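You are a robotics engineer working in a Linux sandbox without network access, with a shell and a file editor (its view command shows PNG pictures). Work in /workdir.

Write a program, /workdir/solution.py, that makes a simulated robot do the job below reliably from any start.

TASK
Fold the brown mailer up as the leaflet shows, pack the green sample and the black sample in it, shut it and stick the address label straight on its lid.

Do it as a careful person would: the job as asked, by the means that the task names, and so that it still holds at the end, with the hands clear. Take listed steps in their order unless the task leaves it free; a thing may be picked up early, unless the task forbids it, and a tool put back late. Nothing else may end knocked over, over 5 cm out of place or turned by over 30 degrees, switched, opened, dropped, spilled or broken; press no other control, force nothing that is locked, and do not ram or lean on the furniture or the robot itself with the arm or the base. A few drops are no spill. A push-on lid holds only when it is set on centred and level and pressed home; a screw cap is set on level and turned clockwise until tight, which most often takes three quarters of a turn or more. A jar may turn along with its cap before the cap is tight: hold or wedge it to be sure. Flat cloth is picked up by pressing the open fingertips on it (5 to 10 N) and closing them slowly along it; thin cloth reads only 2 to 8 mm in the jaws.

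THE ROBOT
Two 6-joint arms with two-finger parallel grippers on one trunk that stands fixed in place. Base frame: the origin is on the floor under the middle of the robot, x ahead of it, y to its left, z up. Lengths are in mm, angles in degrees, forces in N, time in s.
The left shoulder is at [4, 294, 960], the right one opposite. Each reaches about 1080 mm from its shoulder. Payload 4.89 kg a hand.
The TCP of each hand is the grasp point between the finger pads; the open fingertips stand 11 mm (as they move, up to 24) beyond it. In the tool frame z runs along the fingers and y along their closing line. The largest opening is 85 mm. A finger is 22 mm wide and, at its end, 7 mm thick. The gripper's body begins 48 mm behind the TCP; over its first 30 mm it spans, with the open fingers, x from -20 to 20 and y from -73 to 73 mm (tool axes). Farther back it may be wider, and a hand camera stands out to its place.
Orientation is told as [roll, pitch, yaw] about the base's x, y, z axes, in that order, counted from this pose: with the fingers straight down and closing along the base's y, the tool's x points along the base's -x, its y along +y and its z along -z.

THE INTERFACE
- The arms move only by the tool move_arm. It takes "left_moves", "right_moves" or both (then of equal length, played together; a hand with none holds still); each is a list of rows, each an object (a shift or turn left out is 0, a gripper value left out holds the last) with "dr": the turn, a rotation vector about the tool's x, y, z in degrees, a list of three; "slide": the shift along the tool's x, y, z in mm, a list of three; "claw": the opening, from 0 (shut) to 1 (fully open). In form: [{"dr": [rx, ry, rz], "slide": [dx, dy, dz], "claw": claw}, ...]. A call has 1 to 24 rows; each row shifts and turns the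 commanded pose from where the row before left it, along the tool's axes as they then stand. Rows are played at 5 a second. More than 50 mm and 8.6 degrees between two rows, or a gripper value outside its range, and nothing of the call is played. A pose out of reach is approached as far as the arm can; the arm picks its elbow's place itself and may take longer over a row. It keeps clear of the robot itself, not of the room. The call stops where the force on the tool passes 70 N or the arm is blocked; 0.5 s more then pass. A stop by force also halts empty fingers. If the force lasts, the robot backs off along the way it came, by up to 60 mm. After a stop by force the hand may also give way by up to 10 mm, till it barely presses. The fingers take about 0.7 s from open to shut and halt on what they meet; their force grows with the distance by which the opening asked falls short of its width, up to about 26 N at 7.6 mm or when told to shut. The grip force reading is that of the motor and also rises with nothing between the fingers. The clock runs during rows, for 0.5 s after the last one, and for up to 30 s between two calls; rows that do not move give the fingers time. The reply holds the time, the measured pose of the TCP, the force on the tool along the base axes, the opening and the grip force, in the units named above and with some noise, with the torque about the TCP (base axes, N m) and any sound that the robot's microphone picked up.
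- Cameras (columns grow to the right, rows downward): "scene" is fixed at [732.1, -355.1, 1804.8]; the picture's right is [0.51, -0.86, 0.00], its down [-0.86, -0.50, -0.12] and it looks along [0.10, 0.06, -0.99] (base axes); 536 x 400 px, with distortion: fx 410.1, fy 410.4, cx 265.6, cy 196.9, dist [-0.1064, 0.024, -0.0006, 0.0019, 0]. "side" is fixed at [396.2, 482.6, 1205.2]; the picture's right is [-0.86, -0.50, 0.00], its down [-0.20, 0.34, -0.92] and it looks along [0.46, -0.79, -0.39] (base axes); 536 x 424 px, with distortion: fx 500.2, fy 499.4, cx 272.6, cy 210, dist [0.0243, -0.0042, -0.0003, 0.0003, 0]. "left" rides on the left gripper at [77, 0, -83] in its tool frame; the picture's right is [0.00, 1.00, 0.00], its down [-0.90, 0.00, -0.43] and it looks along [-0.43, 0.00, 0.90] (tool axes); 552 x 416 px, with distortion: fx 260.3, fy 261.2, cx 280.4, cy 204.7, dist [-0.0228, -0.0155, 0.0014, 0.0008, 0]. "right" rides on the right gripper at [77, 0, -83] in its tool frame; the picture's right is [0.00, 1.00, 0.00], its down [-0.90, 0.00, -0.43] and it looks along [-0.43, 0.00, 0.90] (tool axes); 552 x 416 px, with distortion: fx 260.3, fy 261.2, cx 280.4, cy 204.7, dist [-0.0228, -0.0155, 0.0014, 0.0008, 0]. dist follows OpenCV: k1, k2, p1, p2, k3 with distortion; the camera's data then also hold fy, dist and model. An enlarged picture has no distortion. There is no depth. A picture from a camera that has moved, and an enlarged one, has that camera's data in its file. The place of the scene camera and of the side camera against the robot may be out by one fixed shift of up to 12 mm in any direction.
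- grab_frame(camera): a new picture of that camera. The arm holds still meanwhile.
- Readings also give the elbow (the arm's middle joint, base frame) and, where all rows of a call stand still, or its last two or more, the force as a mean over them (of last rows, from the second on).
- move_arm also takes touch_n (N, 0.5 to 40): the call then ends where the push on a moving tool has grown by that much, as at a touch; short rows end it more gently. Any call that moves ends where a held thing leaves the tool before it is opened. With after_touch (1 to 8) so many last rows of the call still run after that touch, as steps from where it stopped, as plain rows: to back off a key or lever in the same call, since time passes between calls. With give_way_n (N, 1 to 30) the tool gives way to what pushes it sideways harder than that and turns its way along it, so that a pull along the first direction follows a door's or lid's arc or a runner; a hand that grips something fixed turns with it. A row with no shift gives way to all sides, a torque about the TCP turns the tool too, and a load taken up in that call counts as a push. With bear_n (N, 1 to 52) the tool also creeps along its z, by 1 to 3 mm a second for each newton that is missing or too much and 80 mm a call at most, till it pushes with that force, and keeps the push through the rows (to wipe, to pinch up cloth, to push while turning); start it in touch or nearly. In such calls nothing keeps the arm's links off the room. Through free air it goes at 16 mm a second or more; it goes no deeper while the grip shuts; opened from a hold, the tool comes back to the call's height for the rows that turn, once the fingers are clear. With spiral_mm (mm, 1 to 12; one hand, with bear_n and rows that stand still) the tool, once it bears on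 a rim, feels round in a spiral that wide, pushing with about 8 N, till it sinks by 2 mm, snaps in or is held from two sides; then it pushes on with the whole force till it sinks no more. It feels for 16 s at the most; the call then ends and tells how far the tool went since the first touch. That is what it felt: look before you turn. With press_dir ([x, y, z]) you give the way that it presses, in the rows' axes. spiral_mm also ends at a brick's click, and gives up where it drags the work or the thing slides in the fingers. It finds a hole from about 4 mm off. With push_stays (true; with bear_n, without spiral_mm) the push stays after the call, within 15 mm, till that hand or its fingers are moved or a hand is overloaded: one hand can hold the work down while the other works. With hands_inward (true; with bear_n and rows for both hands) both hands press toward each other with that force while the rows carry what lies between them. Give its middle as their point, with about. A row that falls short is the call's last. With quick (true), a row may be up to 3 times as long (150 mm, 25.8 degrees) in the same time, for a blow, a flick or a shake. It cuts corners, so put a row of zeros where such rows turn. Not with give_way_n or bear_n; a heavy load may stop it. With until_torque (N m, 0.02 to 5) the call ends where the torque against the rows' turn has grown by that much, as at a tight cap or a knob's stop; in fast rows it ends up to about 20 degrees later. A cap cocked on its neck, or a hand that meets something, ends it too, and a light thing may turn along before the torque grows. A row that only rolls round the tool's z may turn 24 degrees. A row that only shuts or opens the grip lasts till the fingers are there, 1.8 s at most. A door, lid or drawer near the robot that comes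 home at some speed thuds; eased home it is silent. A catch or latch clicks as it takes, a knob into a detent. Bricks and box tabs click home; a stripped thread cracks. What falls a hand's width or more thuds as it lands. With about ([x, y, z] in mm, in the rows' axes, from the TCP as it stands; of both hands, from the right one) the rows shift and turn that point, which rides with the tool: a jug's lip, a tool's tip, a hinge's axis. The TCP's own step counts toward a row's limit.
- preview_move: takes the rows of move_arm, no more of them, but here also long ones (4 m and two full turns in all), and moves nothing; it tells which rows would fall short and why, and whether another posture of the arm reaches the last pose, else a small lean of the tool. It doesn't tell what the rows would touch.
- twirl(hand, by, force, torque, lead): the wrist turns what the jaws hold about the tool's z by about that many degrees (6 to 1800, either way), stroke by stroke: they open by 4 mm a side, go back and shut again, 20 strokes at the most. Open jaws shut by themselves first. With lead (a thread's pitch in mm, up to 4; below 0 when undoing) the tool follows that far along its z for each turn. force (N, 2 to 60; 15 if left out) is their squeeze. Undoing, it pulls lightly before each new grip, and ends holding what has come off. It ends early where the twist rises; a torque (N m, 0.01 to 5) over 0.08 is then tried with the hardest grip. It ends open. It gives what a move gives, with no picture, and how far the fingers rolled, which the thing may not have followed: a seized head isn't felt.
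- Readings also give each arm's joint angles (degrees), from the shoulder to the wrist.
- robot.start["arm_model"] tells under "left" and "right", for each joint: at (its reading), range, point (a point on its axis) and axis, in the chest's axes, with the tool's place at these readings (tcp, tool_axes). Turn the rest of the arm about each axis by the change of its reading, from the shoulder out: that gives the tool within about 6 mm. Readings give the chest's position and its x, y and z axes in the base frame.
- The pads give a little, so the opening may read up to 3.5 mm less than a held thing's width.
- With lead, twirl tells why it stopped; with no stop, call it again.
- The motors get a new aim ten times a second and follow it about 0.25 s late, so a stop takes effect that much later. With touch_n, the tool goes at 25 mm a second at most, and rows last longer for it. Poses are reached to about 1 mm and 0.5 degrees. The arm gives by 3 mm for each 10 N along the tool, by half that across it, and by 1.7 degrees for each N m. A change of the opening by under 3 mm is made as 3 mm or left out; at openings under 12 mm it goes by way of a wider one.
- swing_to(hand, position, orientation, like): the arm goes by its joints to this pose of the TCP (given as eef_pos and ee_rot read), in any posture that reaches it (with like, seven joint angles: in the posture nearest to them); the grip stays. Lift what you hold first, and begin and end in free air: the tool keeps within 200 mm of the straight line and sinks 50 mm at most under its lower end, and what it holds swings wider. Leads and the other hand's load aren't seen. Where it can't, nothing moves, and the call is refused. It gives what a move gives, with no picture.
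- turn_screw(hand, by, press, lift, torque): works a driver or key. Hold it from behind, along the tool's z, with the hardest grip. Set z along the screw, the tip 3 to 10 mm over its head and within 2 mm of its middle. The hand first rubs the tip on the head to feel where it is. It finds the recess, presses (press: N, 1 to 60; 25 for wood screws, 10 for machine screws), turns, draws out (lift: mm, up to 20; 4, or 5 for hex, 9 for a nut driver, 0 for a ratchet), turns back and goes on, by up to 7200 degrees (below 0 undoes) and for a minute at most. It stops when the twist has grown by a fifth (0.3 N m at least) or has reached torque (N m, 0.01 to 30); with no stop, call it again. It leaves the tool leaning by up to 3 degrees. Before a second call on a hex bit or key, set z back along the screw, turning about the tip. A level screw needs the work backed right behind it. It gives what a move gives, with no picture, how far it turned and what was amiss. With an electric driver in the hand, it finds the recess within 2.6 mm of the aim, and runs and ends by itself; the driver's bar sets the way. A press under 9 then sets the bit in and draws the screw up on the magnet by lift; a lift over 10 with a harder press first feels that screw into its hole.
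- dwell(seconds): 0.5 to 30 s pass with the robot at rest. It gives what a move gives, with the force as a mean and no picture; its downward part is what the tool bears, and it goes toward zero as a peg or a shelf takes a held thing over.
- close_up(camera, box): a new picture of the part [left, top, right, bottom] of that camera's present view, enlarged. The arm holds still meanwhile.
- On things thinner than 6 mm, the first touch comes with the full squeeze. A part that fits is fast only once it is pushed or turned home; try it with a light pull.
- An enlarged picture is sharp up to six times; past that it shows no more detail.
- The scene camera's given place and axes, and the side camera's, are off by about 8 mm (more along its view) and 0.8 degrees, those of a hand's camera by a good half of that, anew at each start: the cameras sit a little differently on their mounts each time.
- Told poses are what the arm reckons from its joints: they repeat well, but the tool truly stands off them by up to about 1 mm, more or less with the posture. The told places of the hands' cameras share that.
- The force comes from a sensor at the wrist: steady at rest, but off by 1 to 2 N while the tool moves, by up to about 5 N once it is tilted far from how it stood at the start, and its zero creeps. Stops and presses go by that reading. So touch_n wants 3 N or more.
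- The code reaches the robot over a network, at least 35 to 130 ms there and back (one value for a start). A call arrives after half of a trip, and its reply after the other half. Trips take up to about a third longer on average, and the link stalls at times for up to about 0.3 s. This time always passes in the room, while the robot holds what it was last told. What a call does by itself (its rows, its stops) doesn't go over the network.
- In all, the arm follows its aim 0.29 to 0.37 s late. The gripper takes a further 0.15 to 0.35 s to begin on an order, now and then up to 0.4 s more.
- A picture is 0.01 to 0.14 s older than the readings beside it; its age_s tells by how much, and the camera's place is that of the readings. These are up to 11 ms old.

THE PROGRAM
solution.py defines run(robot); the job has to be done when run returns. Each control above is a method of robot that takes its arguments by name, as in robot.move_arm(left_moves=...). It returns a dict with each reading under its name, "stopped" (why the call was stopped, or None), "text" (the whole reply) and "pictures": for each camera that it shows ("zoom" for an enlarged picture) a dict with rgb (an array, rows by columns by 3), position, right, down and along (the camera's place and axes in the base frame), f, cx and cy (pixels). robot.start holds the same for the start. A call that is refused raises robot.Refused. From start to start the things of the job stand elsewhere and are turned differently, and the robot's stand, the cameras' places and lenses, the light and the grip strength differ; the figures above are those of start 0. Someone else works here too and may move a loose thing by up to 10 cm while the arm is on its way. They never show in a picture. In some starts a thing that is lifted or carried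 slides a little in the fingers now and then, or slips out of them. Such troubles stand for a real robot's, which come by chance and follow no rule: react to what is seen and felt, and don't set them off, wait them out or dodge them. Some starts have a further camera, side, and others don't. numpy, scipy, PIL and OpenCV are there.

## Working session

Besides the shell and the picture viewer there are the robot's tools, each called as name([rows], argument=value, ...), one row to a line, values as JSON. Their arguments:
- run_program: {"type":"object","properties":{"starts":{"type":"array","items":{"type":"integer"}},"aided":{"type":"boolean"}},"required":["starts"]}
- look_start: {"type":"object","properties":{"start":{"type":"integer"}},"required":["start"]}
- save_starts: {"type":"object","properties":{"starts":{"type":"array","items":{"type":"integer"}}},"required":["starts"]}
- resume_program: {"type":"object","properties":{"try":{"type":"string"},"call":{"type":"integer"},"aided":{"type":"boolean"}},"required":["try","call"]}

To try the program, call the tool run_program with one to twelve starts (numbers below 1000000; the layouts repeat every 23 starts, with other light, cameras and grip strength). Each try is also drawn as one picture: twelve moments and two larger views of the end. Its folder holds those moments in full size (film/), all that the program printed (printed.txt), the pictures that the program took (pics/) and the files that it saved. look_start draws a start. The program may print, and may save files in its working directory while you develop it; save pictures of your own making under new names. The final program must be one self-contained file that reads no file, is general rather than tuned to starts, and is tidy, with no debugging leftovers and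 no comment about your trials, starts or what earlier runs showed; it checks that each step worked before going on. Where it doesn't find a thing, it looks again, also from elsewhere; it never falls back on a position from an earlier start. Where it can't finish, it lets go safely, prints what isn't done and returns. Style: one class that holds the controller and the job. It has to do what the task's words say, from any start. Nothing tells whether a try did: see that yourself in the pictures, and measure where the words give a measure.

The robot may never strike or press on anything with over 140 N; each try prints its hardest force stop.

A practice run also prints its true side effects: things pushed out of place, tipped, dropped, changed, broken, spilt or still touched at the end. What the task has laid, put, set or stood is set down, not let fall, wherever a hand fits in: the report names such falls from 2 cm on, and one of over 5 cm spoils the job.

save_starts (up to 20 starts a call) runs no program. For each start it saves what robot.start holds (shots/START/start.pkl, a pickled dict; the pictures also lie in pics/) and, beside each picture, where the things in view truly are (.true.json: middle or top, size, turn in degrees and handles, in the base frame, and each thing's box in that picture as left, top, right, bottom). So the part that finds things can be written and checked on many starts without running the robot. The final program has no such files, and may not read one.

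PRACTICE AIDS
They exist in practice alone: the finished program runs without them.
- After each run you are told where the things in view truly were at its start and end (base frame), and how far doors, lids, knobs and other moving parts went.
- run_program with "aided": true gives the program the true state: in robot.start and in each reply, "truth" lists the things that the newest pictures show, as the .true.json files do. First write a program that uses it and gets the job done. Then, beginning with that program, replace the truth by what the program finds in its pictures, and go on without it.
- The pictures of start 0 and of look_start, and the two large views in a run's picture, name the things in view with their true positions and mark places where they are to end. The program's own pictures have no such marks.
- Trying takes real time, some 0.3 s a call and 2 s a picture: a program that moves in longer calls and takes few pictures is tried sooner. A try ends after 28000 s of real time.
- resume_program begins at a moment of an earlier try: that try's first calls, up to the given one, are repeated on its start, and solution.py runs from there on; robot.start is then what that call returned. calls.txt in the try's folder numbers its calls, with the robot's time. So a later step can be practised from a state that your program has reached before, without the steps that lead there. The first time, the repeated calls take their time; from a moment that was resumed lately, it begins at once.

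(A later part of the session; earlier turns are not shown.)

```bash
cd /workdir && cat src/d_steps.py
```

```text
    # ------------------------------------------------------------------ finding things

    def overhead(self, thing, margin):
        corners = np.concatenate(self.solids(thing))
        return self.picture("scene", np.concatenate([corners + margin * way for way in (X, -X, Y, -Y)]))

    def views(self, thing, margin=40):
        return [self.overhead(thing, margin), self.picture("left"), self.picture("right")]

    def low_views(self):
        """Pictures from near the table's height, in which an open ear stands against the table and not against card."""
        self.move_both({hand: [(self.tip(hand) - 140 * Z,)] for hand in HAND.values()}, wait=2)
        views = [self.picture(hand) for hand in HAND.values()]
        self.stand_aside()
        return views

    def whole_table(self, camera="scene"):
        return self.picture(camera, self.grid([520, 1060], [-880, 240]).reshape(4, 3) if camera == "scene" else None)

    def find(self, guess, radius, span, least=0.75):
        """Looks for a thing about a guess: from above, then with the hands' cameras from aside and from over the table."""
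        self.stand_aside()
        for camera, lookout in (("scene", None), ("left", None), ("right", None), ("left", (700, 60, 1080)), ("right", (700, -420, 1080))):
            if lookout:
                self.move(camera, (np.array(lookout), DOWN), wait=2)
            view = self.whole_table(camera)
            self.stand_aside()
            thing = self.fit([view], self.search(view, self.search(view, guess, radius, span), 24, min(span, 44)), POSE)
            if self.match([view], thing) > least and self.cover([view], thing) > 500:
                return thing
        raise RuntimeError(f"the {guess['kind']} isn't to be seen")

    def find_sample(self, kind):
        return self.find(dict(kind=kind, x=820, y=-80, z=0, yaw=0), 320, 90)

    def find_label(self):
        feeder = self.find(dict(kind="feeder", x=860, y=-650, z=0, yaw=0), 280, 44, 0.5)
        label = self.find(dict(feeder, kind="label", z=FEEDER_HEIGHT), 80, 90)
        if turn(Z, label["yaw"])[:, 1] @ (self.middle(feeder) - self.middle(label)) < 0:
            label["yaw"] += 180
        return label

    def settle(self, views, box, doubts):
        """Fits the mailer. Doubts gives hinges that may stand anywhere from their last angle to a new one."""
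        choices = [dict(zip(doubts, angles)) for angles in itertools.product(
            *(np.linspace(self.shape[name], angle, 7 if len(doubts) < 3 else 3) for name, angle in doubts.items()))]
        for spread in (POSE, {**POSE, **{name: 10 if name in doubts or "wing" in name else 4 for name in HINGES}}):
            box = max(({**box, **angles} for angles in choices),
                      key=lambda choice: self.cover(views, choice) + 3 * sum(choice[name] for name in doubts))
            box = self.fit(views, box, spread)
        return box

    def locate(self, doubts=()):
        """Finds the mailer's place and the angles of its hinges, with the hands aside."""
        self.stand_aside()
        ajar = {name: self.box[name] for name in ("lid", "tuck flap") if abs(self.box[name] - self.shape[name]) > 15}
        doubts, guess = dict(doubts), {**self.box, **self.shape, **ajar}
        views = self.views({**guess, **doubts}) + (self.low_views() if any("ear" in name for name in doubts) else [])
        box = self.settle(views, guess, doubts)
        if self.match(views, box) < 0.7:
            views[0] = self.whole_table()
            span = 180 if self.shape["front wall"] < 45 else 44
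            found = [self.search(views[0], {**guess, **angles}, 400, span) for angles in ({}, doubts)]
            box = max([box] + [self.settle(views, choice, doubts) for choice in found], key=lambda choice: self.cover(views, choice))
            views[0] = self.overhead(box, 40)
            box = self.settle(views, {**box, **self.shape}, doubts)
            if self.match(views, box) < 0.45:
                raise RuntimeError("the mailer isn't to be made out")
        self.box = box

    def confirm(self):
        """With a hand about to touch the mailer, checks that it still lies where it was seen."""
        self.resync()
        views = self.views(self.box)
        seen = self.fit(views, self.box, POSE)
        if self.match(views, seen) < 0.45 or np.linalg.norm(self.middle(seen) - self.middle(self.box)) > 8:
            raise RuntimeError("the mailer has been moved")

    def calibrate(self):
        """Looks at the flat blank from several ways to find how the cameras sit, and where the table ends."""
        views = self.views(self.box)
        target = self.placed(self.box, (40 * Y, DOWN))[0][0]
        near, far = ((5, 180, -50), (30, 180, 0), (25, 145, 50)), ((45, 230, -50), (50, 215, 0), (45, 240, 50))
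        for side in HAND:
            for tilt, bearing, roll in far if self.strain(HAND[side], target, DOWN) else near:
                toward = -np.array([sin(tilt) * cos(bearing), side * sin(tilt) * sin(bearing), cos(tilt)])
                self.move(HAND[side], (target - 250 * toward, aim(toward, -X) @ turn(Z, side * roll)), wait=1)
                views.append(self.picture(HAND[side]))
            self.stand_aside()
        before = dict(self.mount)
        for _ in range(2):
            self.box = self.fit(views, self.box, {**POSE, "back wall": 1, "lid": 1}, list(self.mount))
        if min(self.match([view], self.box) for view in views) < 0.7:
            self.mount = before
            raise RuntimeError("the pictures of the blank don't agree")
        self.edge = self.front_edge(views[1:])

    # ------------------------------------------------------------------ trying and checking

    def attempt(self, name, action, done, look):
        """Acts and looks until a step is done."""
        for _ in range(5):
            if done():
                return
            try:
                action()
            except RuntimeError as trouble:
                print(f"{name}: {trouble}")
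                self.let_go()
            look()
        if not done():
            raise TimeoutError(f"{name} failed five times")

    def insist(self, name, action):
        """Repeats an action that checks itself until it goes through."""
        outcome = []
        self.attempt(name, lambda: outcome.append(action()), lambda: outcome, lambda: None)

    def fold(self, action, angles, slack, tabs=0):
        """Acts until the hinges are seen to stand at their angles, or at most slack short of them, and the tabs have clicked."""
        def done():
            return self.clicks >= clicks and all(self.box[name] > angle - slack for name, angle in angles.items())

        clicks = self.clicks + tabs
        self.attempt("Folding the " + " and ".join(angles), action, done, lambda: self.locate(angles))
        self.shape.update(angles)

    # ------------------------------------------------------------------ moving the mailer

    def bring(self, depth, yaw, slack):
        """Brings the middle of the mailer's floor to the workplace, a depth behind the table's edge."""
        def there():
            return (abs(self.box["x"] - self.edge - depth) < slack and abs(self.box["y"] - WORK_Y) < 20 + slack
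                    and abs(wrap(self.box["yaw"] - yaw)) < 3 + slack / 3)

        moves = (("back wall", self.steer), ("front wall", self.swivel), ("left inner wall", self.slide))
        move = next((move for hinge, move in moves if self.shape[hinge] < 45), self.carry)
        self.attempt("Moving the mailer", lambda: move(self.edge + depth, yaw), there, self.locate)

    @staticmethod
    def astride(side, z, opening, twist=0, reach=177):
        return (side * reach, 0, z), turn(Z, twist) @ aim(-Z, -side * X), opening

    def easier_flap(self, toward):
        """The side whose inner wall is on the table and in reach, and else lies more toward a direction."""
        def awkward(side):
            tip, axes, _ = self.placed(self.box, self.astride(side, 0, 85))[0]
            return self.strain("right", tip, axes, 0.8) + 5 * max(self.edge + 25 - tip[0], 0) - tip @ toward / 6

        return min((1, -1), key=awkward)

    def fork(self, side, reach):
        """Sets the open fingers astride an inner wall of the blank, with their tips on the table. They don't squeeze
        it: they take it along where they push it, shift it sideways or turn it, and would slip off in a straight pull."""
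        def lower(z, opening, **options):
            return self.move("right", *self.placed(self.box, self.astride(side, z, opening, 0, reach)), **options)

        lower(130, 85)
        lower(40, 85, wait=1)
        self.confirm()
        lower(10, 85, wait=1)
        if not lower(-8, 85, step=3, touch_n=6) or self.tip("right")[2] > self.table + 2:
            raise RuntimeError("the fingers didn't come down on the table beside the blank")
        self.table = self.tip("right")[2]
        lower(1, 80, wait=4)
        lower(-2.2, 80, wait=1)

    def unfork(self, twist):
        self.move("right", (self.tip("right") + 4 * Z, turn(Z, twist) @ self.command["right"][1], 85), wait=3)
        self.nudge("right", 130 * Z)

    def shove(self):
        """Pushes the blank toward the workplace. If the feeder leaves no room for the hand, shifts it clear of that instead."""
        shift = np.array([self.edge + 100 - self.box["x"], WORK_Y - 25 - self.box["y"], 0])
        side, label = self.easier_flap(-unit(shift)), self.find_label()
        shift[0] += max(-45 - 155 * side * cos(self.box["yaw"]), 0)
        hand = [self.placed(self.box, ((side * 188, v, 0), DOWN))[0][0] for v in range(-75, 76, 15)]
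        twist = 0
        if (abs((hand - self.middle(label)) @ turn(Z, label["yaw"])[:, :2] - (0, 52)) < (68, 80)).all(1).any():
            side, twist = -side, -12
            shift = turn(Z, self.box["yaw"] + 60) @ (side * 55 * X)
        self.fork(side, 168)
        self.move("right", *self.placed(self.box, self.astride(side, -2.2, 80, twist, 168 if twist else 155)), step=6)
        self.box = dict(self.box, x=self.box["x"] + shift[0], y=self.box["y"] + shift[1])
        self.nudge("right", shift, step=8, wait=1)
        self.unfork(-twist / 2)

    def steer(self, x, yaw):
        """Turns the blank, and brings it the last bit of the way while it turns."""
        def sweep(grasp, start, end):
            count = int(max(abs(end[2] - start[2]) / 3, np.hypot(end[0] - start[0], end[1] - start[1]) / 8)) + 2
            poses = [dict(box, x=pose[0], y=pose[1], yaw=pose[2] + offset) for pose in np.linspace(start, end, count)]
            self.box = poses[-1]
            self.move("right", *(self.placed(pose, grasp)[0] for pose in poses), step=30, wait=1)

        box, side = dict(self.box), self.easier_flap(Y + 0.4 * X)
        bearing, goal = wrap(box["yaw"] + 90 - 90 * side), wrap(yaw + 90 - 90 * side)
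        offset, first, last = box["yaw"] - bearing, -1 if bearing > -20 else 1, np.sign(goal)
        self.fork(side, 177)
        turned = box["x"], box["y"], np.clip(bearing, -85, 85) + 8 * first
        arrived = x, WORK_Y, np.clip(turned[2] + first * max(15, np.hypot(x - box["x"], WORK_Y - box["y"])), -50, 50)
        sweep(self.astride(side, -2.2, 80, 10 * first), (box["x"], box["y"], bearing), turned)
        sweep(self.astride(side, -2.2, 80, 10 * first), turned, arrived)
        sweep(self.astride(side, -2.2, 80, 10 * last), arrived, (x, WORK_Y, goal - 30 * last))
        views = self.views(self.box, 80)[:2]
        seen = self.fit(views, self.search(views[0], self.box, 40, 12), POSE)
        point, axes = self.held_as("right", seen)
        if self.match(views, seen) < 0.5 or abs(point[1]) > 12 or side * point[0] > 205:
            raise RuntimeError("the blank didn't follow the fingers")
        sweep((point, axes), (seen["x"], seen["y"], seen["yaw"] - offset), (x, WORK_Y, goal))
        self.unfork(-6 * last)

    def swivel(self, x, yaw):
        """Turns the blank by its standing tuck flap. While it turns it slides easily, so the creases don't give."""
        frame, origin = self.frames(self.box)["tuck flap"]
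        point, axes = origin + 200 * frame[:, 1], aim(-frame[:, 1], -frame[:, 0])
        self.move("right", (self.aside("right")[0] + 60 * Z,), (point - 75 * axes[:, 2], axes, 60), wait=1)
        self.confirm()
        self.move("right", (point, axes), (point, axes, 30), (point, axes, 0), step=25, wait=5)
        if not 0.8 < self.gap("right") < 6:
            raise RuntimeError("the fingers missed the tuck flap")
        grasp, start = self.held_as("right", self.box), (self.box["x"], self.box["y"], wrap(self.box["yaw"]))
        poses = np.r_[np.linspace(start, (x, WORK_Y, yaw + 35), 20), np.linspace((x, WORK_Y, yaw + 35), (x, WORK_Y, yaw), 8)]
        self.box = dict(self.box, x=x, y=WORK_Y, yaw=yaw)
        self.move("right", *(self.placed(dict(self.box, x=pose[0], y=pose[1], yaw=pose[2]), grasp)[0] for pose in poses), wait=1)
        self.move("right", (None, None, 40), wait=4)
        self.nudge("right", -75 * self.command["right"][1][:, 2])
        self.nudge("right", (-120, -150, 0))

    def seize(self, side):
        """Takes the front wall from above, with the hand that leaves one side free."""
        hand, axes, point = HAND[-side], lean(-side, 22, 0, -side * X), np.array([-side * 10, -41.5, 30])
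        self.go(hand, (point - 110 * axes[:, 2] - 5 * Y, axes, 50), wait=1)
        self.confirm()
        self.go(hand, (point - 5 * Y, axes), step=30)
        self.go(hand, (point - 5 * Y, axes, 20), (point, axes, 0), wait=5)
        if not 0.8 < self.gap(hand) < 6:
            raise RuntimeError("the fingers missed the front wall")

    def unseize(self, side):
        hand = HAND[-side]
        self.move(hand, (None, None, 30), wait=4)
        self.nudge(hand, -110 * self.command[hand][1][:, 2])

    def slide(self, x, yaw, y=WORK_Y):
        side = 1 if min(self.box["y"], y) > WORK_Y - 50 else -1
        self.seize(side)
        grasp = self.held_as(HAND[-side], self.box)
        self.box = dict(self.box, x=x, y=y, yaw=yaw)
        self.move(HAND[-side], *self.placed(self.box, grasp), step=10, wait=1)
        self.unseize(side)

    def carry(self, x, yaw):
        """Slides the finished tray between the shut fingers of both hands."""
        def ends(box, *points):
            return {HAND[side]: self.placed(box, *(((side * u, 0, z), lean(side, 50), 0) for u, z in points)) for side in HAND}

        self.move_both(ends(self.box, (165, 120)), wait=1)
        self.confirm()
        self.move_both(ends(self.box, (105, 30)), step=25)
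        self.move_both(ends(self.box, (87, 30)), step=4, wait=2)
        poses = np.linspace((self.box["x"], self.box["y"], wrap(self.box["yaw"])), (x, WORK_Y, yaw), 18)
        stages = [ends(dict(self.box, x=pose[0], y=pose[1], yaw=pose[2]), (87, 30)) for pose in poses]
        self.box = dict(self.box, x=x, y=WORK_Y, yaw=yaw)
        self.move_both({hand: [stage[hand][0] for stage in stages] for hand in HAND.values()}, wait=1)
< truncated lines 267-463 >
...lf.box["yaw"])

    def packed(self, kind):
        """Whether a sample lies clear of where the lid's wings and its tuck flap come down."""
        sample, corners = self.lying_in_box(kind)
        return sample and abs(corners[:, 0]).max() < 60 and corners[:, 1].min() > -34

    def straighten(self, kind):
        """Tips a sample that has slipped into the tray off the side wall, or else drags it to the middle by its top."""
        sample, corners = self.lying_in_box(kind)
        axes, holder, top = lean(1, 0, 11.5), lean(1, 32, 16), PACKED_AT[kind] + THICKNESS[kind]
        self.go("right", ((170, -50, 150), holder, 0), ((90, -18, 85), holder), wait=1)
        self.confirm()
        self.bear("right", np.array([78, -12, 60]), holder, 24)
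        if not sample or corners[:, 0].min() < -77:
            self.go("left", ((-160, -30, 170), axes, 0), ((-130, -5, 68), axes))
            self.go("left", ((-62, -5, 68), axes), ((-62, -5, top + 3), axes), step=6, touch_n=15)
        else:
            spot = corners.mean(0) * (1, 1, 0) + top * Z
            skew = turn(Z, np.clip(wrap(sample["yaw"] - self.box["yaw"], 180), -20, 20))
            self.go("left", ((-160, -30, 170), axes, 46), (spot + 80 * Z, skew @ axes), (spot + 45 * Z, skew @ axes))
            self.go("left", (spot - 4 * Z, skew @ axes), step=5, touch_n=4)
            self.nudge("left", -3 * Z, wait=1)
            self.go("left", ((np.clip(spot[0], -8, 8), 3, self.held_as("left", self.box)[0][2]), axes), step=3, wait=2)
        self.nudge("left", -110 * self.command["left"][1][:, 2], step=25)
        self.go("right", ((78, -12, 70), holder), ((170, -50, 150), holder), step=15)

    def pack(self, kind):
        """Lays a sample lengthwise in the tray, on the floor or on the other sample."""
        def easiest():
            sample = self.find_sample(kind)
            turns = [dict(sample, yaw=sample["yaw"] + flip) for flip in (0, 180)]
            strains = [self.strain("left", *self.placed(choice, (np.zeros(3), axes))[0]) for choice in turns]
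            return min(strains), turns[np.argmin(strains)]

        axes = lean(1, 0, 11.5)
        self.bring(60, -90, 15)
        if self.in_box(kind):
            return self.straighten(kind)
        try:
            strain, sample = easiest()
        except RuntimeError:
            self.slide(self.edge + 60, -90, WORK_Y - 80)  # If it has slipped and leans on the tray, this lays it flat.
            return self.park(kind)
        if strain > 25 or sample["y"] < self.box["y"] + 215:
            self.park(kind)
            strain, sample = easiest()
        sample = self.pick("left", sample, axes, 80)
        grasp = self.held_as("left", sample)
        goal, lifted = dict(self.box, z=PACKED_AT[kind]), (grasp[0] + 24 * Z, axes)
        over_wall = [(grasp[0] + shift, axes) for shift in ((-190, -4, 30), (-150, -4, 76), (0, -2, 76))]
        way = self.placed(sample, lifted) + self.placed(self.box, *over_wall)
        self.move("left", *way, step=25, wait=1)
        try:
            self.confirm()
            if self.set_down("left", goal, grasp):
                self.go("left", ((-170, -40, 160), axes))
                return
        except RuntimeError:
            if not self.loaded:
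                raise
        self.move("left", *way[::-1], step=25)
        self.set_down("left", sample, grasp)
        raise RuntimeError(f"the {kind} didn't go into the tray")

    # ------------------------------------------------------------------ the lid

    def seize_tuck(self, side):
        hand, axes, point = HAND[-side], lean(-side, 10, 0, -side * X), np.array([-side * 5, 41.5, 152])
        self.bring(60, -90, 35)
        self.go(hand, ((-side * 150, 0, 260), axes, 85), (point - 70 * axes[:, 2] + 4 * Y, axes), step=30, wait=1)
        self.confirm()
        self.go(hand, (point + 4 * Y, axes), step=30)
        self.go(hand, (point + 3 * Y, axes, 30), (point, axes, 0), wait=5)
        if not 0.8 < self.gap(hand) < 6:
            raise RuntimeError("the fingers missed the tuck flap")
        return point, axes

    def fold_wing(self, side):
        def push(angle):
            return (side * 72, 41.5, 104) + self.behind_flap(side, -1, angle, 40), lean(side, 45, np.interp(angle, [45, 120], [0, 12]))

        hand, holder, slant = HAND[side], HAND[-side], lean(side, 45)
        point, axes = self.seize_tuck(side)
        self.nudge(holder, -3 * Z, wait=1)
        self.go(hand, ((side * 200, 75, 150), slant, 0), (push(0)[0] + 20 * Y, slant))
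        self.go(hand, *map(push, np.linspace(0, 170, 14)), wait=14)
        self.go(hand, *map(push, (135, 110, 90, 70)), ((side * 180, -10, 150), slant))
        self.go(holder, (point, axes), (point, axes, 40), wait=4)
        self.go(holder, (point - 70 * axes[:, 2], axes), ((-side * 190, 30, 230), axes))

    @staticmethod
    def on_lid(angle, down=0.0, out=0.0):
        """A point of the lid at a hinge angle: down from its crease with the tuck flap, and out from its mid-plane."""
        return (0, 41.5, 60.5) + turn(X, angle) @ (0, out, 79.5 - down)

    def pin(self, side):
        """Holds the tray down by the outer edge of a side wall, clear of the lid."""
        hand, axes, spot = HAND[side], lean(side, 19, 0, side * X), np.array([side * 90, 2, 60.5])
        self.go(hand, ((side * 170, -20, 140), axes, 56), (spot + (side * 8, 0, 25), axes), wait=1)
        self.confirm()
        self.bear(hand, spot, axes, 36)

    def unpin(self, side):
        axes, spot = lean(side, 19, 0, side * X), np.array([side * 90, 2, 60.5])
        self.go(HAND[side], (spot + 8 * Z, axes), (spot + (side * 70, 0, 60), axes), step=15)

    def crease_tuck(self):
        def bent(lid, angle, out=0):
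            return self.on_lid(lid) + turn(X, angle) @ (point - self.on_lid(0) - out * axes[:, 2]), turn(X, angle) @ axes

        point, axes = self.seize_tuck(1)
        self.pin(1)
        self.go("left", bent(-5, 20), bent(-10, 45), step=10, wait=1)
        self.go("left", bent(-14, 65), step=10, wait=1)
        self.go("left", bent(-16, 87), step=10, wait=1)
        self.call("dwell", seconds=3)
        self.go("left", bent(-8, 68), bent(0, 56), step=10, wait=1)
        self.go("left", bent(0, 56) + (30,), wait=4)
        self.go("left", bent(0, 56, 60))
        self.unpin(1)

    def shut_lid(self):
        """Pushes the lid forward, pinches the tuck flap in, carries it behind the front wall and presses the lid home."""
        def behind(lid, down, tilt, opening):
            axes = aim(-turn(X, -tilt) @ Z, X)
            return self.on_lid(lid, down, 1.45) - turn(X, -tilt) @ Y * opening / 2, axes, opening

        def pinch(lid, tuck, down, up):
            low, high = self.on_lid(lid, down, 1.45), self.on_lid(lid) + turn(X, lid + tuck) @ (0, 1.45, up)
            return (low + high) / 2, aim(np.cross(low - high, X), X), min(np.linalg.norm(low - high), 85)

        self.bring(60, -90, 20)
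        self.pin(-1)
        point, axes, _ = behind(-15, 18, 20, 85)
        self.go("right", ((170, 0, 240), axes, 85), (point + 80 * Z, axes), (point, axes))
        self.go("right", behind(0, 20, 20, 85), behind(20, 20, 26, 85), behind(42, 20, 32, 85), step=12, wait=1)
        self.go("right", behind(42, 20, 32, 56), step=4, wait=4)
        for pose in ((42, 55, 24, 37), (42, 80, 30, 37), (42, 100, 35, 37), (40, 120, 35, 35),
                     (48, 122, 35, 32), (56, 118, 35, 28), (64, 112, 35, 24)):
            self.go("right", pinch(*pose), step=6, wait=3)
        self.go("right", behind(64, 35, 0, 80), wait=3)
        for lid in (72, 82, 88, 93, 98):
            self.go("right", behind(lid, 30, 0, 80), step=5, wait=2)
        self.call("dwell", seconds=4)
        push = self.force("right")[2]
        self.nudge("right", 15 * Z, step=4)
        self.nudge("right", 100 * Z, wait=2)
        self.lid_home = push - self.force("right")[2] < 15
        self.unpin(-1)

    def close_mailer(self):
        angles = {"lid": 91, "tuck flap": 88}
        self.attempt("Shutting the lid", self.shut_lid, lambda: self.lid_home and self.box["lid"] > 85, lambda: self.locate(angles))
        self.shape.update(angles)

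    # ------------------------------------------------------------------ the label

    @staticmethod
    def label_axes(pitch):
        """The hand's axes for a pinch on the label's left end, in the label's frame."""
        fall = cos(pitch) * X - sin(pitch) * Z
        return aim(cos(36) * fall + sin(36) * Y, sin(36) * fall - cos(36) * Y)

    def peel(self):
        label, axes, point = self.find_label(), self.label_axes(36), np.array([-29.5, -10, 2])
        views = []
        for shift in (100 * Z - 60 * axes[:, 2], np.array([-25, -45, 40])):
            self.move("right", *self.placed(label, (point + shift, axes, 28)), wait=2)
            views.append(self.picture("right"))
            label = self.fit(views, self.search(views[-1], label, 12, 4), {**POSE, "z": 0.7})
            if self.match(views, label) < 0.6:
                raise RuntimeError("the label has been moved")
        for shift, opening, step, wait in (((-15, -30, 0), 28, 20, 0), ((0, 0, 0), 28, 10, 2), ((0, 0, 0), 13, 10, 3), ((1, 0, 7), 13, 3, 1),
                                           ((1, 0, 8), 0, 3, 5), ((8, 0, 35), 0, 4, 2), ((15, 0, 90), 0, 10, 0)):
            self.move("right", *self.placed(label, (point + shift, axes, opening)), step=step, wait=wait)

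    def stick_label(self):
        """Lowers the label's free end on the lid, holds it there with the other hand, lets go and presses it on."""
        def press(u, z):
            return (u + 10.4, 0, z + 4), aim((0.33, -0.08, -1), X), 0

        axes = self.label_axes(30)
        if not self.peeled:
            self.bring(60, -90, 12)
            self.peel()
            self.peeled = True
        self.move("left", ((520, 250, 1000), DOWN))
        self.go("right", ((2, -10, 131), axes), step=20, wait=4)
        self.confirm()
        expected = dict(self.box, kind="label", z=113, pitch=36)
        expected["x"], expected["y"], _ = self.placed(self.box, (26 * X, DOWN))[0][0]
        view = self.overhead(expected, 70)
        label = self.fit([view], self.search(view, expected, 30, 32), {**POSE, "pitch": 3})
        if self.match([view], label, 4) < 0.5:
            self.peeled = False
            raise RuntimeError("the label isn't in the fingers")
        twist = wrap(expected["yaw"] - label["yaw"], 180)
        origin = self.middle(expected) - turn(Z, twist) @ (self.middle(label) - self.middle(self.box))
        frame = dict(self.box, x=origin[0], y=origin[1], yaw=self.box["yaw"] + twist)
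        self.move("right", *self.placed(frame, ((2, -10, 110), axes)), step=10)
        self.move("right", *self.placed(frame, *(((62.5 - np.sqrt(71.5 ** 2 - z ** 2), -10, 61 + z), axes) for z in (42, 30, 16))), step=3, wait=2)
        self.go("left", ((-120, 60, 240), press(0, 0)[1], 0), ((0, 25, 180), press(0, 0)[1]), press(31, 70))
        self.go("left", press(31, 51), step=4, wait=2)
        self.move("right", (None, None, 10), wait=4)
        self.peeled = False
        back = -unit(self.command["right"][1][:, 2] * (1, 1, 0))
        self.nudge("right", 12 * back, step=2)
        self.nudge("right", 25 * back, step=5)
        self.nudge("right", (-60, -20, 15))
        self.move("right", self.aside("right"))
        for last, u in zip((31, 54, 42, 16, 0), (54, 42, 16, 0, -15)):
            self.go("left", press(last, 66), press(u, 66), step=10)
            self.go("left", press(u, 51), step=4, wait=3)
        self.nudge("left", 100 * Z, step=20)

    def label_on_lid(self):
        """The label, if it is seen on the lid."""
        view = self.overhead(self.box, 20)
        label = self.fit([view], self.search(view, dict(self.box, kind="label", z=61), 60, 88), POSE)
        return label if self.match([view], label, 4) > 0.6 and self.cover([view], label) > 1500 else None

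    def label_mailer(self):
        self.attempt("Sticking the label on", self.stick_label, self.label_on_lid, self.locate)
        label = self.label_on_lid()
        if label and abs(wrap(label["yaw"] - self.box["yaw"], 180)) > 5:
            raise RuntimeError("the label sticks, but it isn't straight")

    # ------------------------------------------------------------------ the job

    def survey(self):
        self.box = self.find(self.box, 320, 180)
        self.calibrate()

    def lay_out(self):
        self.locate()
        self.attempt("Pushing the blank", self.shove, lambda: abs(self.box["y"] - WORK_Y + 10) < 45, self.locate)
        self.bring(70, 90, 11)
        self.calibrate()

    def steps(self):
        """The job's steps, in the leaflet's order."""
        def fold(action, slack, tabs=0, **angles):
            return lambda: self.fold(action, angles, slack, tabs)

        def sided(side, **angles):
            return {f"{HAND[side]} {name.replace('_', ' ')}": angle for name, angle in angles.items()}

        yield "find the blank", lambda: self.insist("Finding the blank", self.survey)
        yield "make room", self.make_room
        yield "lay the blank out", lambda: self.insist("Laying the blank out", self.lay_out)
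        yield "back wall", fold(lambda: self.raise_wall(70, 90), 11, **{"back wall": 80})
        yield "front wall", fold(lambda: self.raise_wall(58, -90), 12, **{"front wall": 82})
        for side in (1, -1):
            yield HAND[side] + " ears", fold(lambda: self.fold_ears(side), 30, **sided(side, front_ear=87, back_ear=87))
        for side in (-1, 1):
            yield HAND[side] + " outer wall", fold(lambda: self.raise_outer_wall(side), 12, **sided(side, outer_wall=46))
        for side in (1, -1):
            rolled = sided(side, outer_wall=90, wall_top=84, inner_wall=95)
            yield HAND[side] + " inner wall", fold(lambda: self.roll_inner_wall(side), 20, 1, **rolled)
            self.shape.update({"front wall": 90, "back wall": 90})
        yield "back wall upright", fold(self.right_back_wall, 6, **{"back wall": 90})
        for kind in SAMPLES:
            yield "pack the " + kind, lambda: self.attempt(
                "Packing the " + kind, lambda: self.pack(kind), lambda: self.packed(kind), self.locate)
        for side in (-1, 1):
            yield HAND[side] + " wing", fold(lambda: self.fold_wing(side), 8, **sided(side, lid_wing=95))
        yield "tuck flap", fold(self.crease_tuck, 15, **{"tuck flap": 55})
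        yield "shut the lid", self.close_mailer
        yield "stick the label on", self.label_mailer

    def work(self):
        steps = self.steps()
        for name, step in steps:
            try:
                step()
            except Exception as trouble:
                print(f"Giving up: {trouble}. Not done: " + ", ".join([name] + [rest for rest, _ in steps]) + ".")
                return self.let_go()
        print("The mailer is folded, packed, shut and labelled.")


def run(robot):
    MailerJob(robot).work()
```

```bash
cd /workdir && sed -n 262,468p src/d_steps.py
```

```text
        self.move_both(ends(self.box, (87, 30)), step=4, wait=2)
        poses = np.linspace((self.box["x"], self.box["y"], wrap(self.box["yaw"])), (x, WORK_Y, yaw), 18)
        stages = [ends(dict(self.box, x=pose[0], y=pose[1], yaw=pose[2]), (87, 30)) for pose in poses]
        self.box = dict(self.box, x=x, y=WORK_Y, yaw=yaw)
        self.move_both({hand: [stage[hand][0] for stage in stages] for hand in HAND.values()}, wait=1)
        self.move_both(ends(self.box, (100, 30)), step=4)
        self.move_both(ends(self.box, (165, 120)))

    # ------------------------------------------------------------------ folding the tray

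    def raise_wall(self, depth, yaw):
        """Lifts the long wall that overhangs the table's edge and bends it well over, so that it springs back upright."""
        def under(angle):
            pitch = np.clip(angle - 32, 15, 78)
            axes = aim(cos(pitch) * Y - sin(pitch) * Z, -sin(pitch) * Y - cos(pitch) * Z)
            return (50, -41.5, 1.45) + turn(X, -angle) @ (0, -47, -1.45) + 11 * axes[:, 0], axes, 0

        self.bring(depth, yaw, 11)
        holder, spot = lean(1, 40), np.array([128.3, 13.5, 7.7])
        self.go("right", (spot + 100 * Z, holder, 0), (spot + 40 * Z, holder), wait=1)
        self.confirm()
        self.bear("right", spot, holder, 38)
        start, axes, _ = under(0)
        round_lid = [(-250, -20, 120), (-250, -10, -95), (0, -10, -95)]
        self.go("left", *((start + shift, axes, 0) for shift in (round_lid if yaw > 0 else [(0, -40, 120), (0, -35, -15), (0, 0, -15)])))
        self.go("left", (start - 10 * Z, axes), under(0), step=15)
        self.go("left", *map(under, np.linspace(0, 135, 21)[1:]), wait=2)
        before = self.force("left")
        for angle in range(140, 165, 4):
            self.go("left", under(angle), wait=2)
            if np.linalg.norm(self.force("left") - before) > 7:
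                break
        self.call("dwell", seconds=6)
        end, axes, _ = under(80)
        self.go("left", *map(under, np.linspace(angle, 80, 10)[1:]), (end + (0, -60, 40), axes), (end + (-200, -100, 120), axes))
        self.go("right", (spot + 10 * Z, holder), (spot + (60, 0, 80), holder), step=20)

    def hold_floor(self, side):
        hand, axes, spot = HAND[-side], lean(-side, 12, 10), np.array([-side * 5, 4, 4.5])
        self.go(hand, ((-side * 120, -40, 150), axes, 0), (spot - 90 * axes[:, 2], axes), wait=1)
        self.confirm()
        self.bear(hand, spot, axes, 32)

    def unhold_floor(self, side):
        axes, spot = lean(-side, 12, 10), np.array([-side * 5, 4, 4.5])
        self.go(HAND[-side], (spot - 10 * axes[:, 2], axes), (spot - 100 * axes[:, 2], axes), ((-side * 170, -40, 150), axes), step=25)

    @staticmethod
    def behind_flap(side, toward, angle, radius):
        """Where the shut fingertips stand, from a flap's upright hinge, to push it round by an angle."""
        along, across = np.array([[side * cos(angle), toward * sin(angle), 0], [-side * sin(angle), toward * cos(angle), 0]])
        return radius * along - across * (1.45 + 5 * abs(sin(angle)) + 11 * abs(cos(angle)))

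    def push_ears(self, side):
        hand, axes = HAND[side], lean(side, 48)
        for toward in (1, -1):
            def push(angle):
                point = (side * 79.9, -toward * 45, 13.5) + self.behind_flap(side, toward, angle, 27)
                return point, lean(side, 48, 0 if toward > 0 else np.interp(angle, [45, 120], [0, 8]))

            self.go(hand, ((side * 175, -toward * 73, 60), axes, 0), ((side * 135, -toward * 73, 16), axes),
                    (push(0)[0] - toward * 15 * Y, axes))
            self.go(hand, *map(push, np.linspace(0, 158, 12)), wait=12)
            self.go(hand, *map(push, (135, 110, 90, 70)), ((side * 140, -toward * 21, 25), axes), ((side * 175, -toward * 21, 60), axes))
        self.go(hand, ((side * 200, -40, 120), axes))

    def fold_ears(self, side):
        self.bring(20, -90, 4)
        self.hold_floor(side)
        self.push_ears(side)
        self.unhold_floor(side)

    def raise_outer_wall(self, side):
        """Lifts a side wall by the corner that overhangs the table's edge; an ear that is in its way is folded again."""
        hand, axes = HAND[side], lean(side, 0, 50, -Z)

        def under(angle):
            return np.array([side * (83.3 + 46 * cos(angle) + 9 * sin(angle)), -34, 1.45 + 46 * sin(angle) - 13 * cos(angle)]), axes

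        self.bring(20, -90, 4)
        self.hold_floor(side)
        below = [((side * 150, -80, 90), axes, 0), ((side * 135, -70, -28), axes), ((side * 130, -34, -28), axes)]
        self.go(hand, *below, wait=1)
        if self.go(hand, *map(under, np.linspace(0, 50, 7)), step=12, touch_n=9):
            self.go(hand, *below[::-1], step=20)
            self.push_ears(side)
        else:
            self.go(hand, *map(under, np.linspace(57, 84, 4)), step=12, wait=8)
            self.go(hand, *map(under, (70, 55, 40)), (under(38)[0] - 40 * Y, axes), ((side * 200, -80, 100), axes), step=25)
        self.unhold_floor(side)

    def roll_inner_wall(self, side):
        """One finger keeps the side wall upright while the other rolls its inner half over the ears and down,
        till the tab clicks. The hand leans toward the front, which keeps its body off the standing lid."""
        hand, across = HAND[side], Y + 0.19 * Z

        def astride(outside, inside):
            outside, inside = (np.array([side * u, -2 - across[2] * z, z]) for u, z in (outside, inside))
            return (outside + inside) / 2, aim(side * np.cross(across, outside - inside), -across), np.linalg.norm(outside - inside)

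        self.bring(60, -90, 12)
        self.seize(side)
        self.go(hand, astride((245, 55), (213, 100)), astride((225, 25), (193, 70)))
        self.go(hand, astride((165, 25), (133, 70)), astride((135, 28), (103, 73)), astride((107, 43), (75, 88)), step=12)
        self.go(hand, astride((86, 45), (55, 90)), step=8, wait=1)
        self.go(hand, astride((84.8, 30), (35, 89)), step=6, wait=2)
        for height, inside in ((28, (28, 66)), (22, (31, 40)), (15, (43, 22)), (11, (58, 12.5)), (10, (75, 10))):
            self.go(hand, astride((84.8, height), inside), step=5, wait=3)
        point, axes, _ = astride((84.8, 10), (75, 10))
        clicks = self.clicks
        self.go(hand, (point, axes, 0), wait=5)
        self.go(hand, (point, axes, 30), wait=4)
        self.go(hand, (point - 70 * axes[:, 2], axes), ((side * 100, -20, 100), axes), step=20)
        axes = lean(side, 10, 10)
        self.go(hand, ((side * 90, -10, 90), axes, 0), wait=3)
        for depth in (54, 50):
            self.go(hand, ((side * 80, -5, 70), axes))
            self.go(hand, ((side * 80, -5, depth), axes), step=4, wait=2)
            if self.clicks > clicks:
                break
        self.go(hand, ((side * 80, -5, 100), axes), ((side * 170, -40, 150), axes))
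        self.unseize(side)

    def right_back_wall(self):
        axes = aim((-0.9, -0.7, -0.9), Z)
        self.seize(1)
        self.go("right", ((200, 100, 130), axes, 0), ((55, 88, 45), axes), ((50, 66, 45), axes))
        self.go("right", ((50, 44, 45), axes), step=3, wait=3)
        self.go("right", ((55, 85, 45), axes), ((200, 100, 130), axes))
        self.unseize(1)

    # ------------------------------------------------------------------ the samples

    def strain(self, hand, tip, axes, roll=0.45):
        """How far a pose lies beyond easy reach, or the hand's camera beyond an easy roll."""
        shoulder = np.add(self.robot.start["arm_model"][hand]["point"][0], self.reply["chest position"])
        return max(np.linalg.norm((tip - 242 * axes[:, 2] - shoulder)[:2]) - 890, 0) + 300 * max(axes[0, 0] - roll, 0)

    def pick(self, hand, sample, axes, width):
        """Takes a sample by its sides. Returns where it lay."""
        point = (4.5 + 11 * abs(axes[2, 0])) * Z
        self.move(hand, *self.placed(sample, (point + 100 * Z, axes, min(width + 22, 85))), wait=3)
        for height in (60, 20):
            view = self.picture(hand)
            sample = self.fit([view], self.search(view, sample, 20, 8), POSE)
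            if self.match([view], sample, 3.5) < 0.6:
                raise RuntimeError(f"the {sample['kind']} has been moved")
            self.move(hand, *self.placed(sample, (point + height * Z, axes)), wait=2)
        if self.move(hand, *self.placed(sample, (point, axes)), step=5, touch_n=8):
            raise RuntimeError("a finger came down on something")
        if abs(self.grip(hand, width - 10) - width + 1) > 4:
            raise RuntimeError(f"the fingers missed the {sample['kind']}")
        self.loaded = hand
        return sample

    def set_down(self, hand, goal, grasp):
        """Lowers a sample until it bears, and lets go of it unless it has landed on something else."""
        self.move(hand, *self.placed(goal, (grasp[0] - 8 * Z, grasp[1])), step=5, touch_n=6)
        if self.held_as(hand, goal)[0][2] > grasp[0][2] + 14:
            return False
        self.loaded = None
        self.nudge(hand, 0.5 * Z)
        self.grip(hand, min(self.gap(hand) + 12, 85))
        self.nudge(hand, 110 * Z, step=25)
        return True

    def park(self, kind):
        """Moves a sample to the row on the left, clear of the workplace."""
        sample = self.find_sample(kind)
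        slots = [dict(sample, x=self.edge + depth, y=108) for depth in (160, 262)]
        try:
            other = self.middle(self.find_sample(SAMPLES[SAMPLES.index(kind) - 1]))
            slot = max(slots, key=lambda place: min(np.linalg.norm(self.middle(place) - other), 125))
        except RuntimeError:
            slot = slots[0]
        plans = [(hand, turn(Z, flip) @ turn(Y, -tilt) @ DOWN, dict(slot, yaw=-flip), tilt, 80 if flip % 180 else 54)
                 for hand in ("left", "right") for flip in (0, 90, 180, 270) for tilt in (0, 12, 24, 35)]
        hand, axes, goal, _, width = min(plans, key=lambda plan: plan[3] / 4 + plan[4] / 2 + sum(
            self.strain(plan[0], *self.placed(place, (np.zeros(3), plan[1]))[0]) for place in (sample, plan[2])))
        sample = self.pick(hand, sample, axes, width)
        grasp = self.held_as(hand, sample)
        height = 24 if self.shape["front wall"] < 45 or sample["y"] > self.box["y"] + 90 else 215
        self.move(hand, *(self.placed(place, (grasp[0] + height * Z, axes))[0] for place in (sample, goal)), step=25)
        if not self.set_down(hand, goal, grasp):
            raise RuntimeError("the place for the sample is taken")

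    def make_room(self):
        for kind in sorted(SAMPLES, key=lambda name: -self.find_sample(name)["y"]):
            self.insist(f"Moving the {kind} aside", lambda: self.park(kind))

    def in_box(self, kind):
        view = self.overhead(self.box, 10)
        floor = self.grid(np.arange(-70, 71, 2), np.arange(-36, 37, 2), 28) @ turn(Z, self.box["yaw"]).T + (self.box["x"], self.box["y"], 0)
        return (self.read(self.presence(view, dict(kind=kind)), self.project(view, floor)) > 0).sum() * 4 > 900

    def lying_in_box(self, kind):
        """A sample that is seen lying in the tray, with its corners in the mailer's frame."""
        view = self.overhead(self.box, 10)
        sample = self.fit([view], self.search(view, dict(self.box, kind=kind, z=PACKED_AT[kind]), 40, 88), POSE)
        if self.match([view], sample, 4) < 0.45 or self.cover([view], sample) < 2000:
            return None, None
        return sample, (self.solids(sample)[0] - self.middle(self.box)) @ turn(Z, self.box["yaw"])

    def packed(self, kind):
        """Whether a sample lies clear of where the lid's wings and its tuck flap come down."""
        sample, corners = self.lying_in_box(kind)
        return sample and abs(corners[:, 0]).max() < 60 and corners[:, 1].min() > -34
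```

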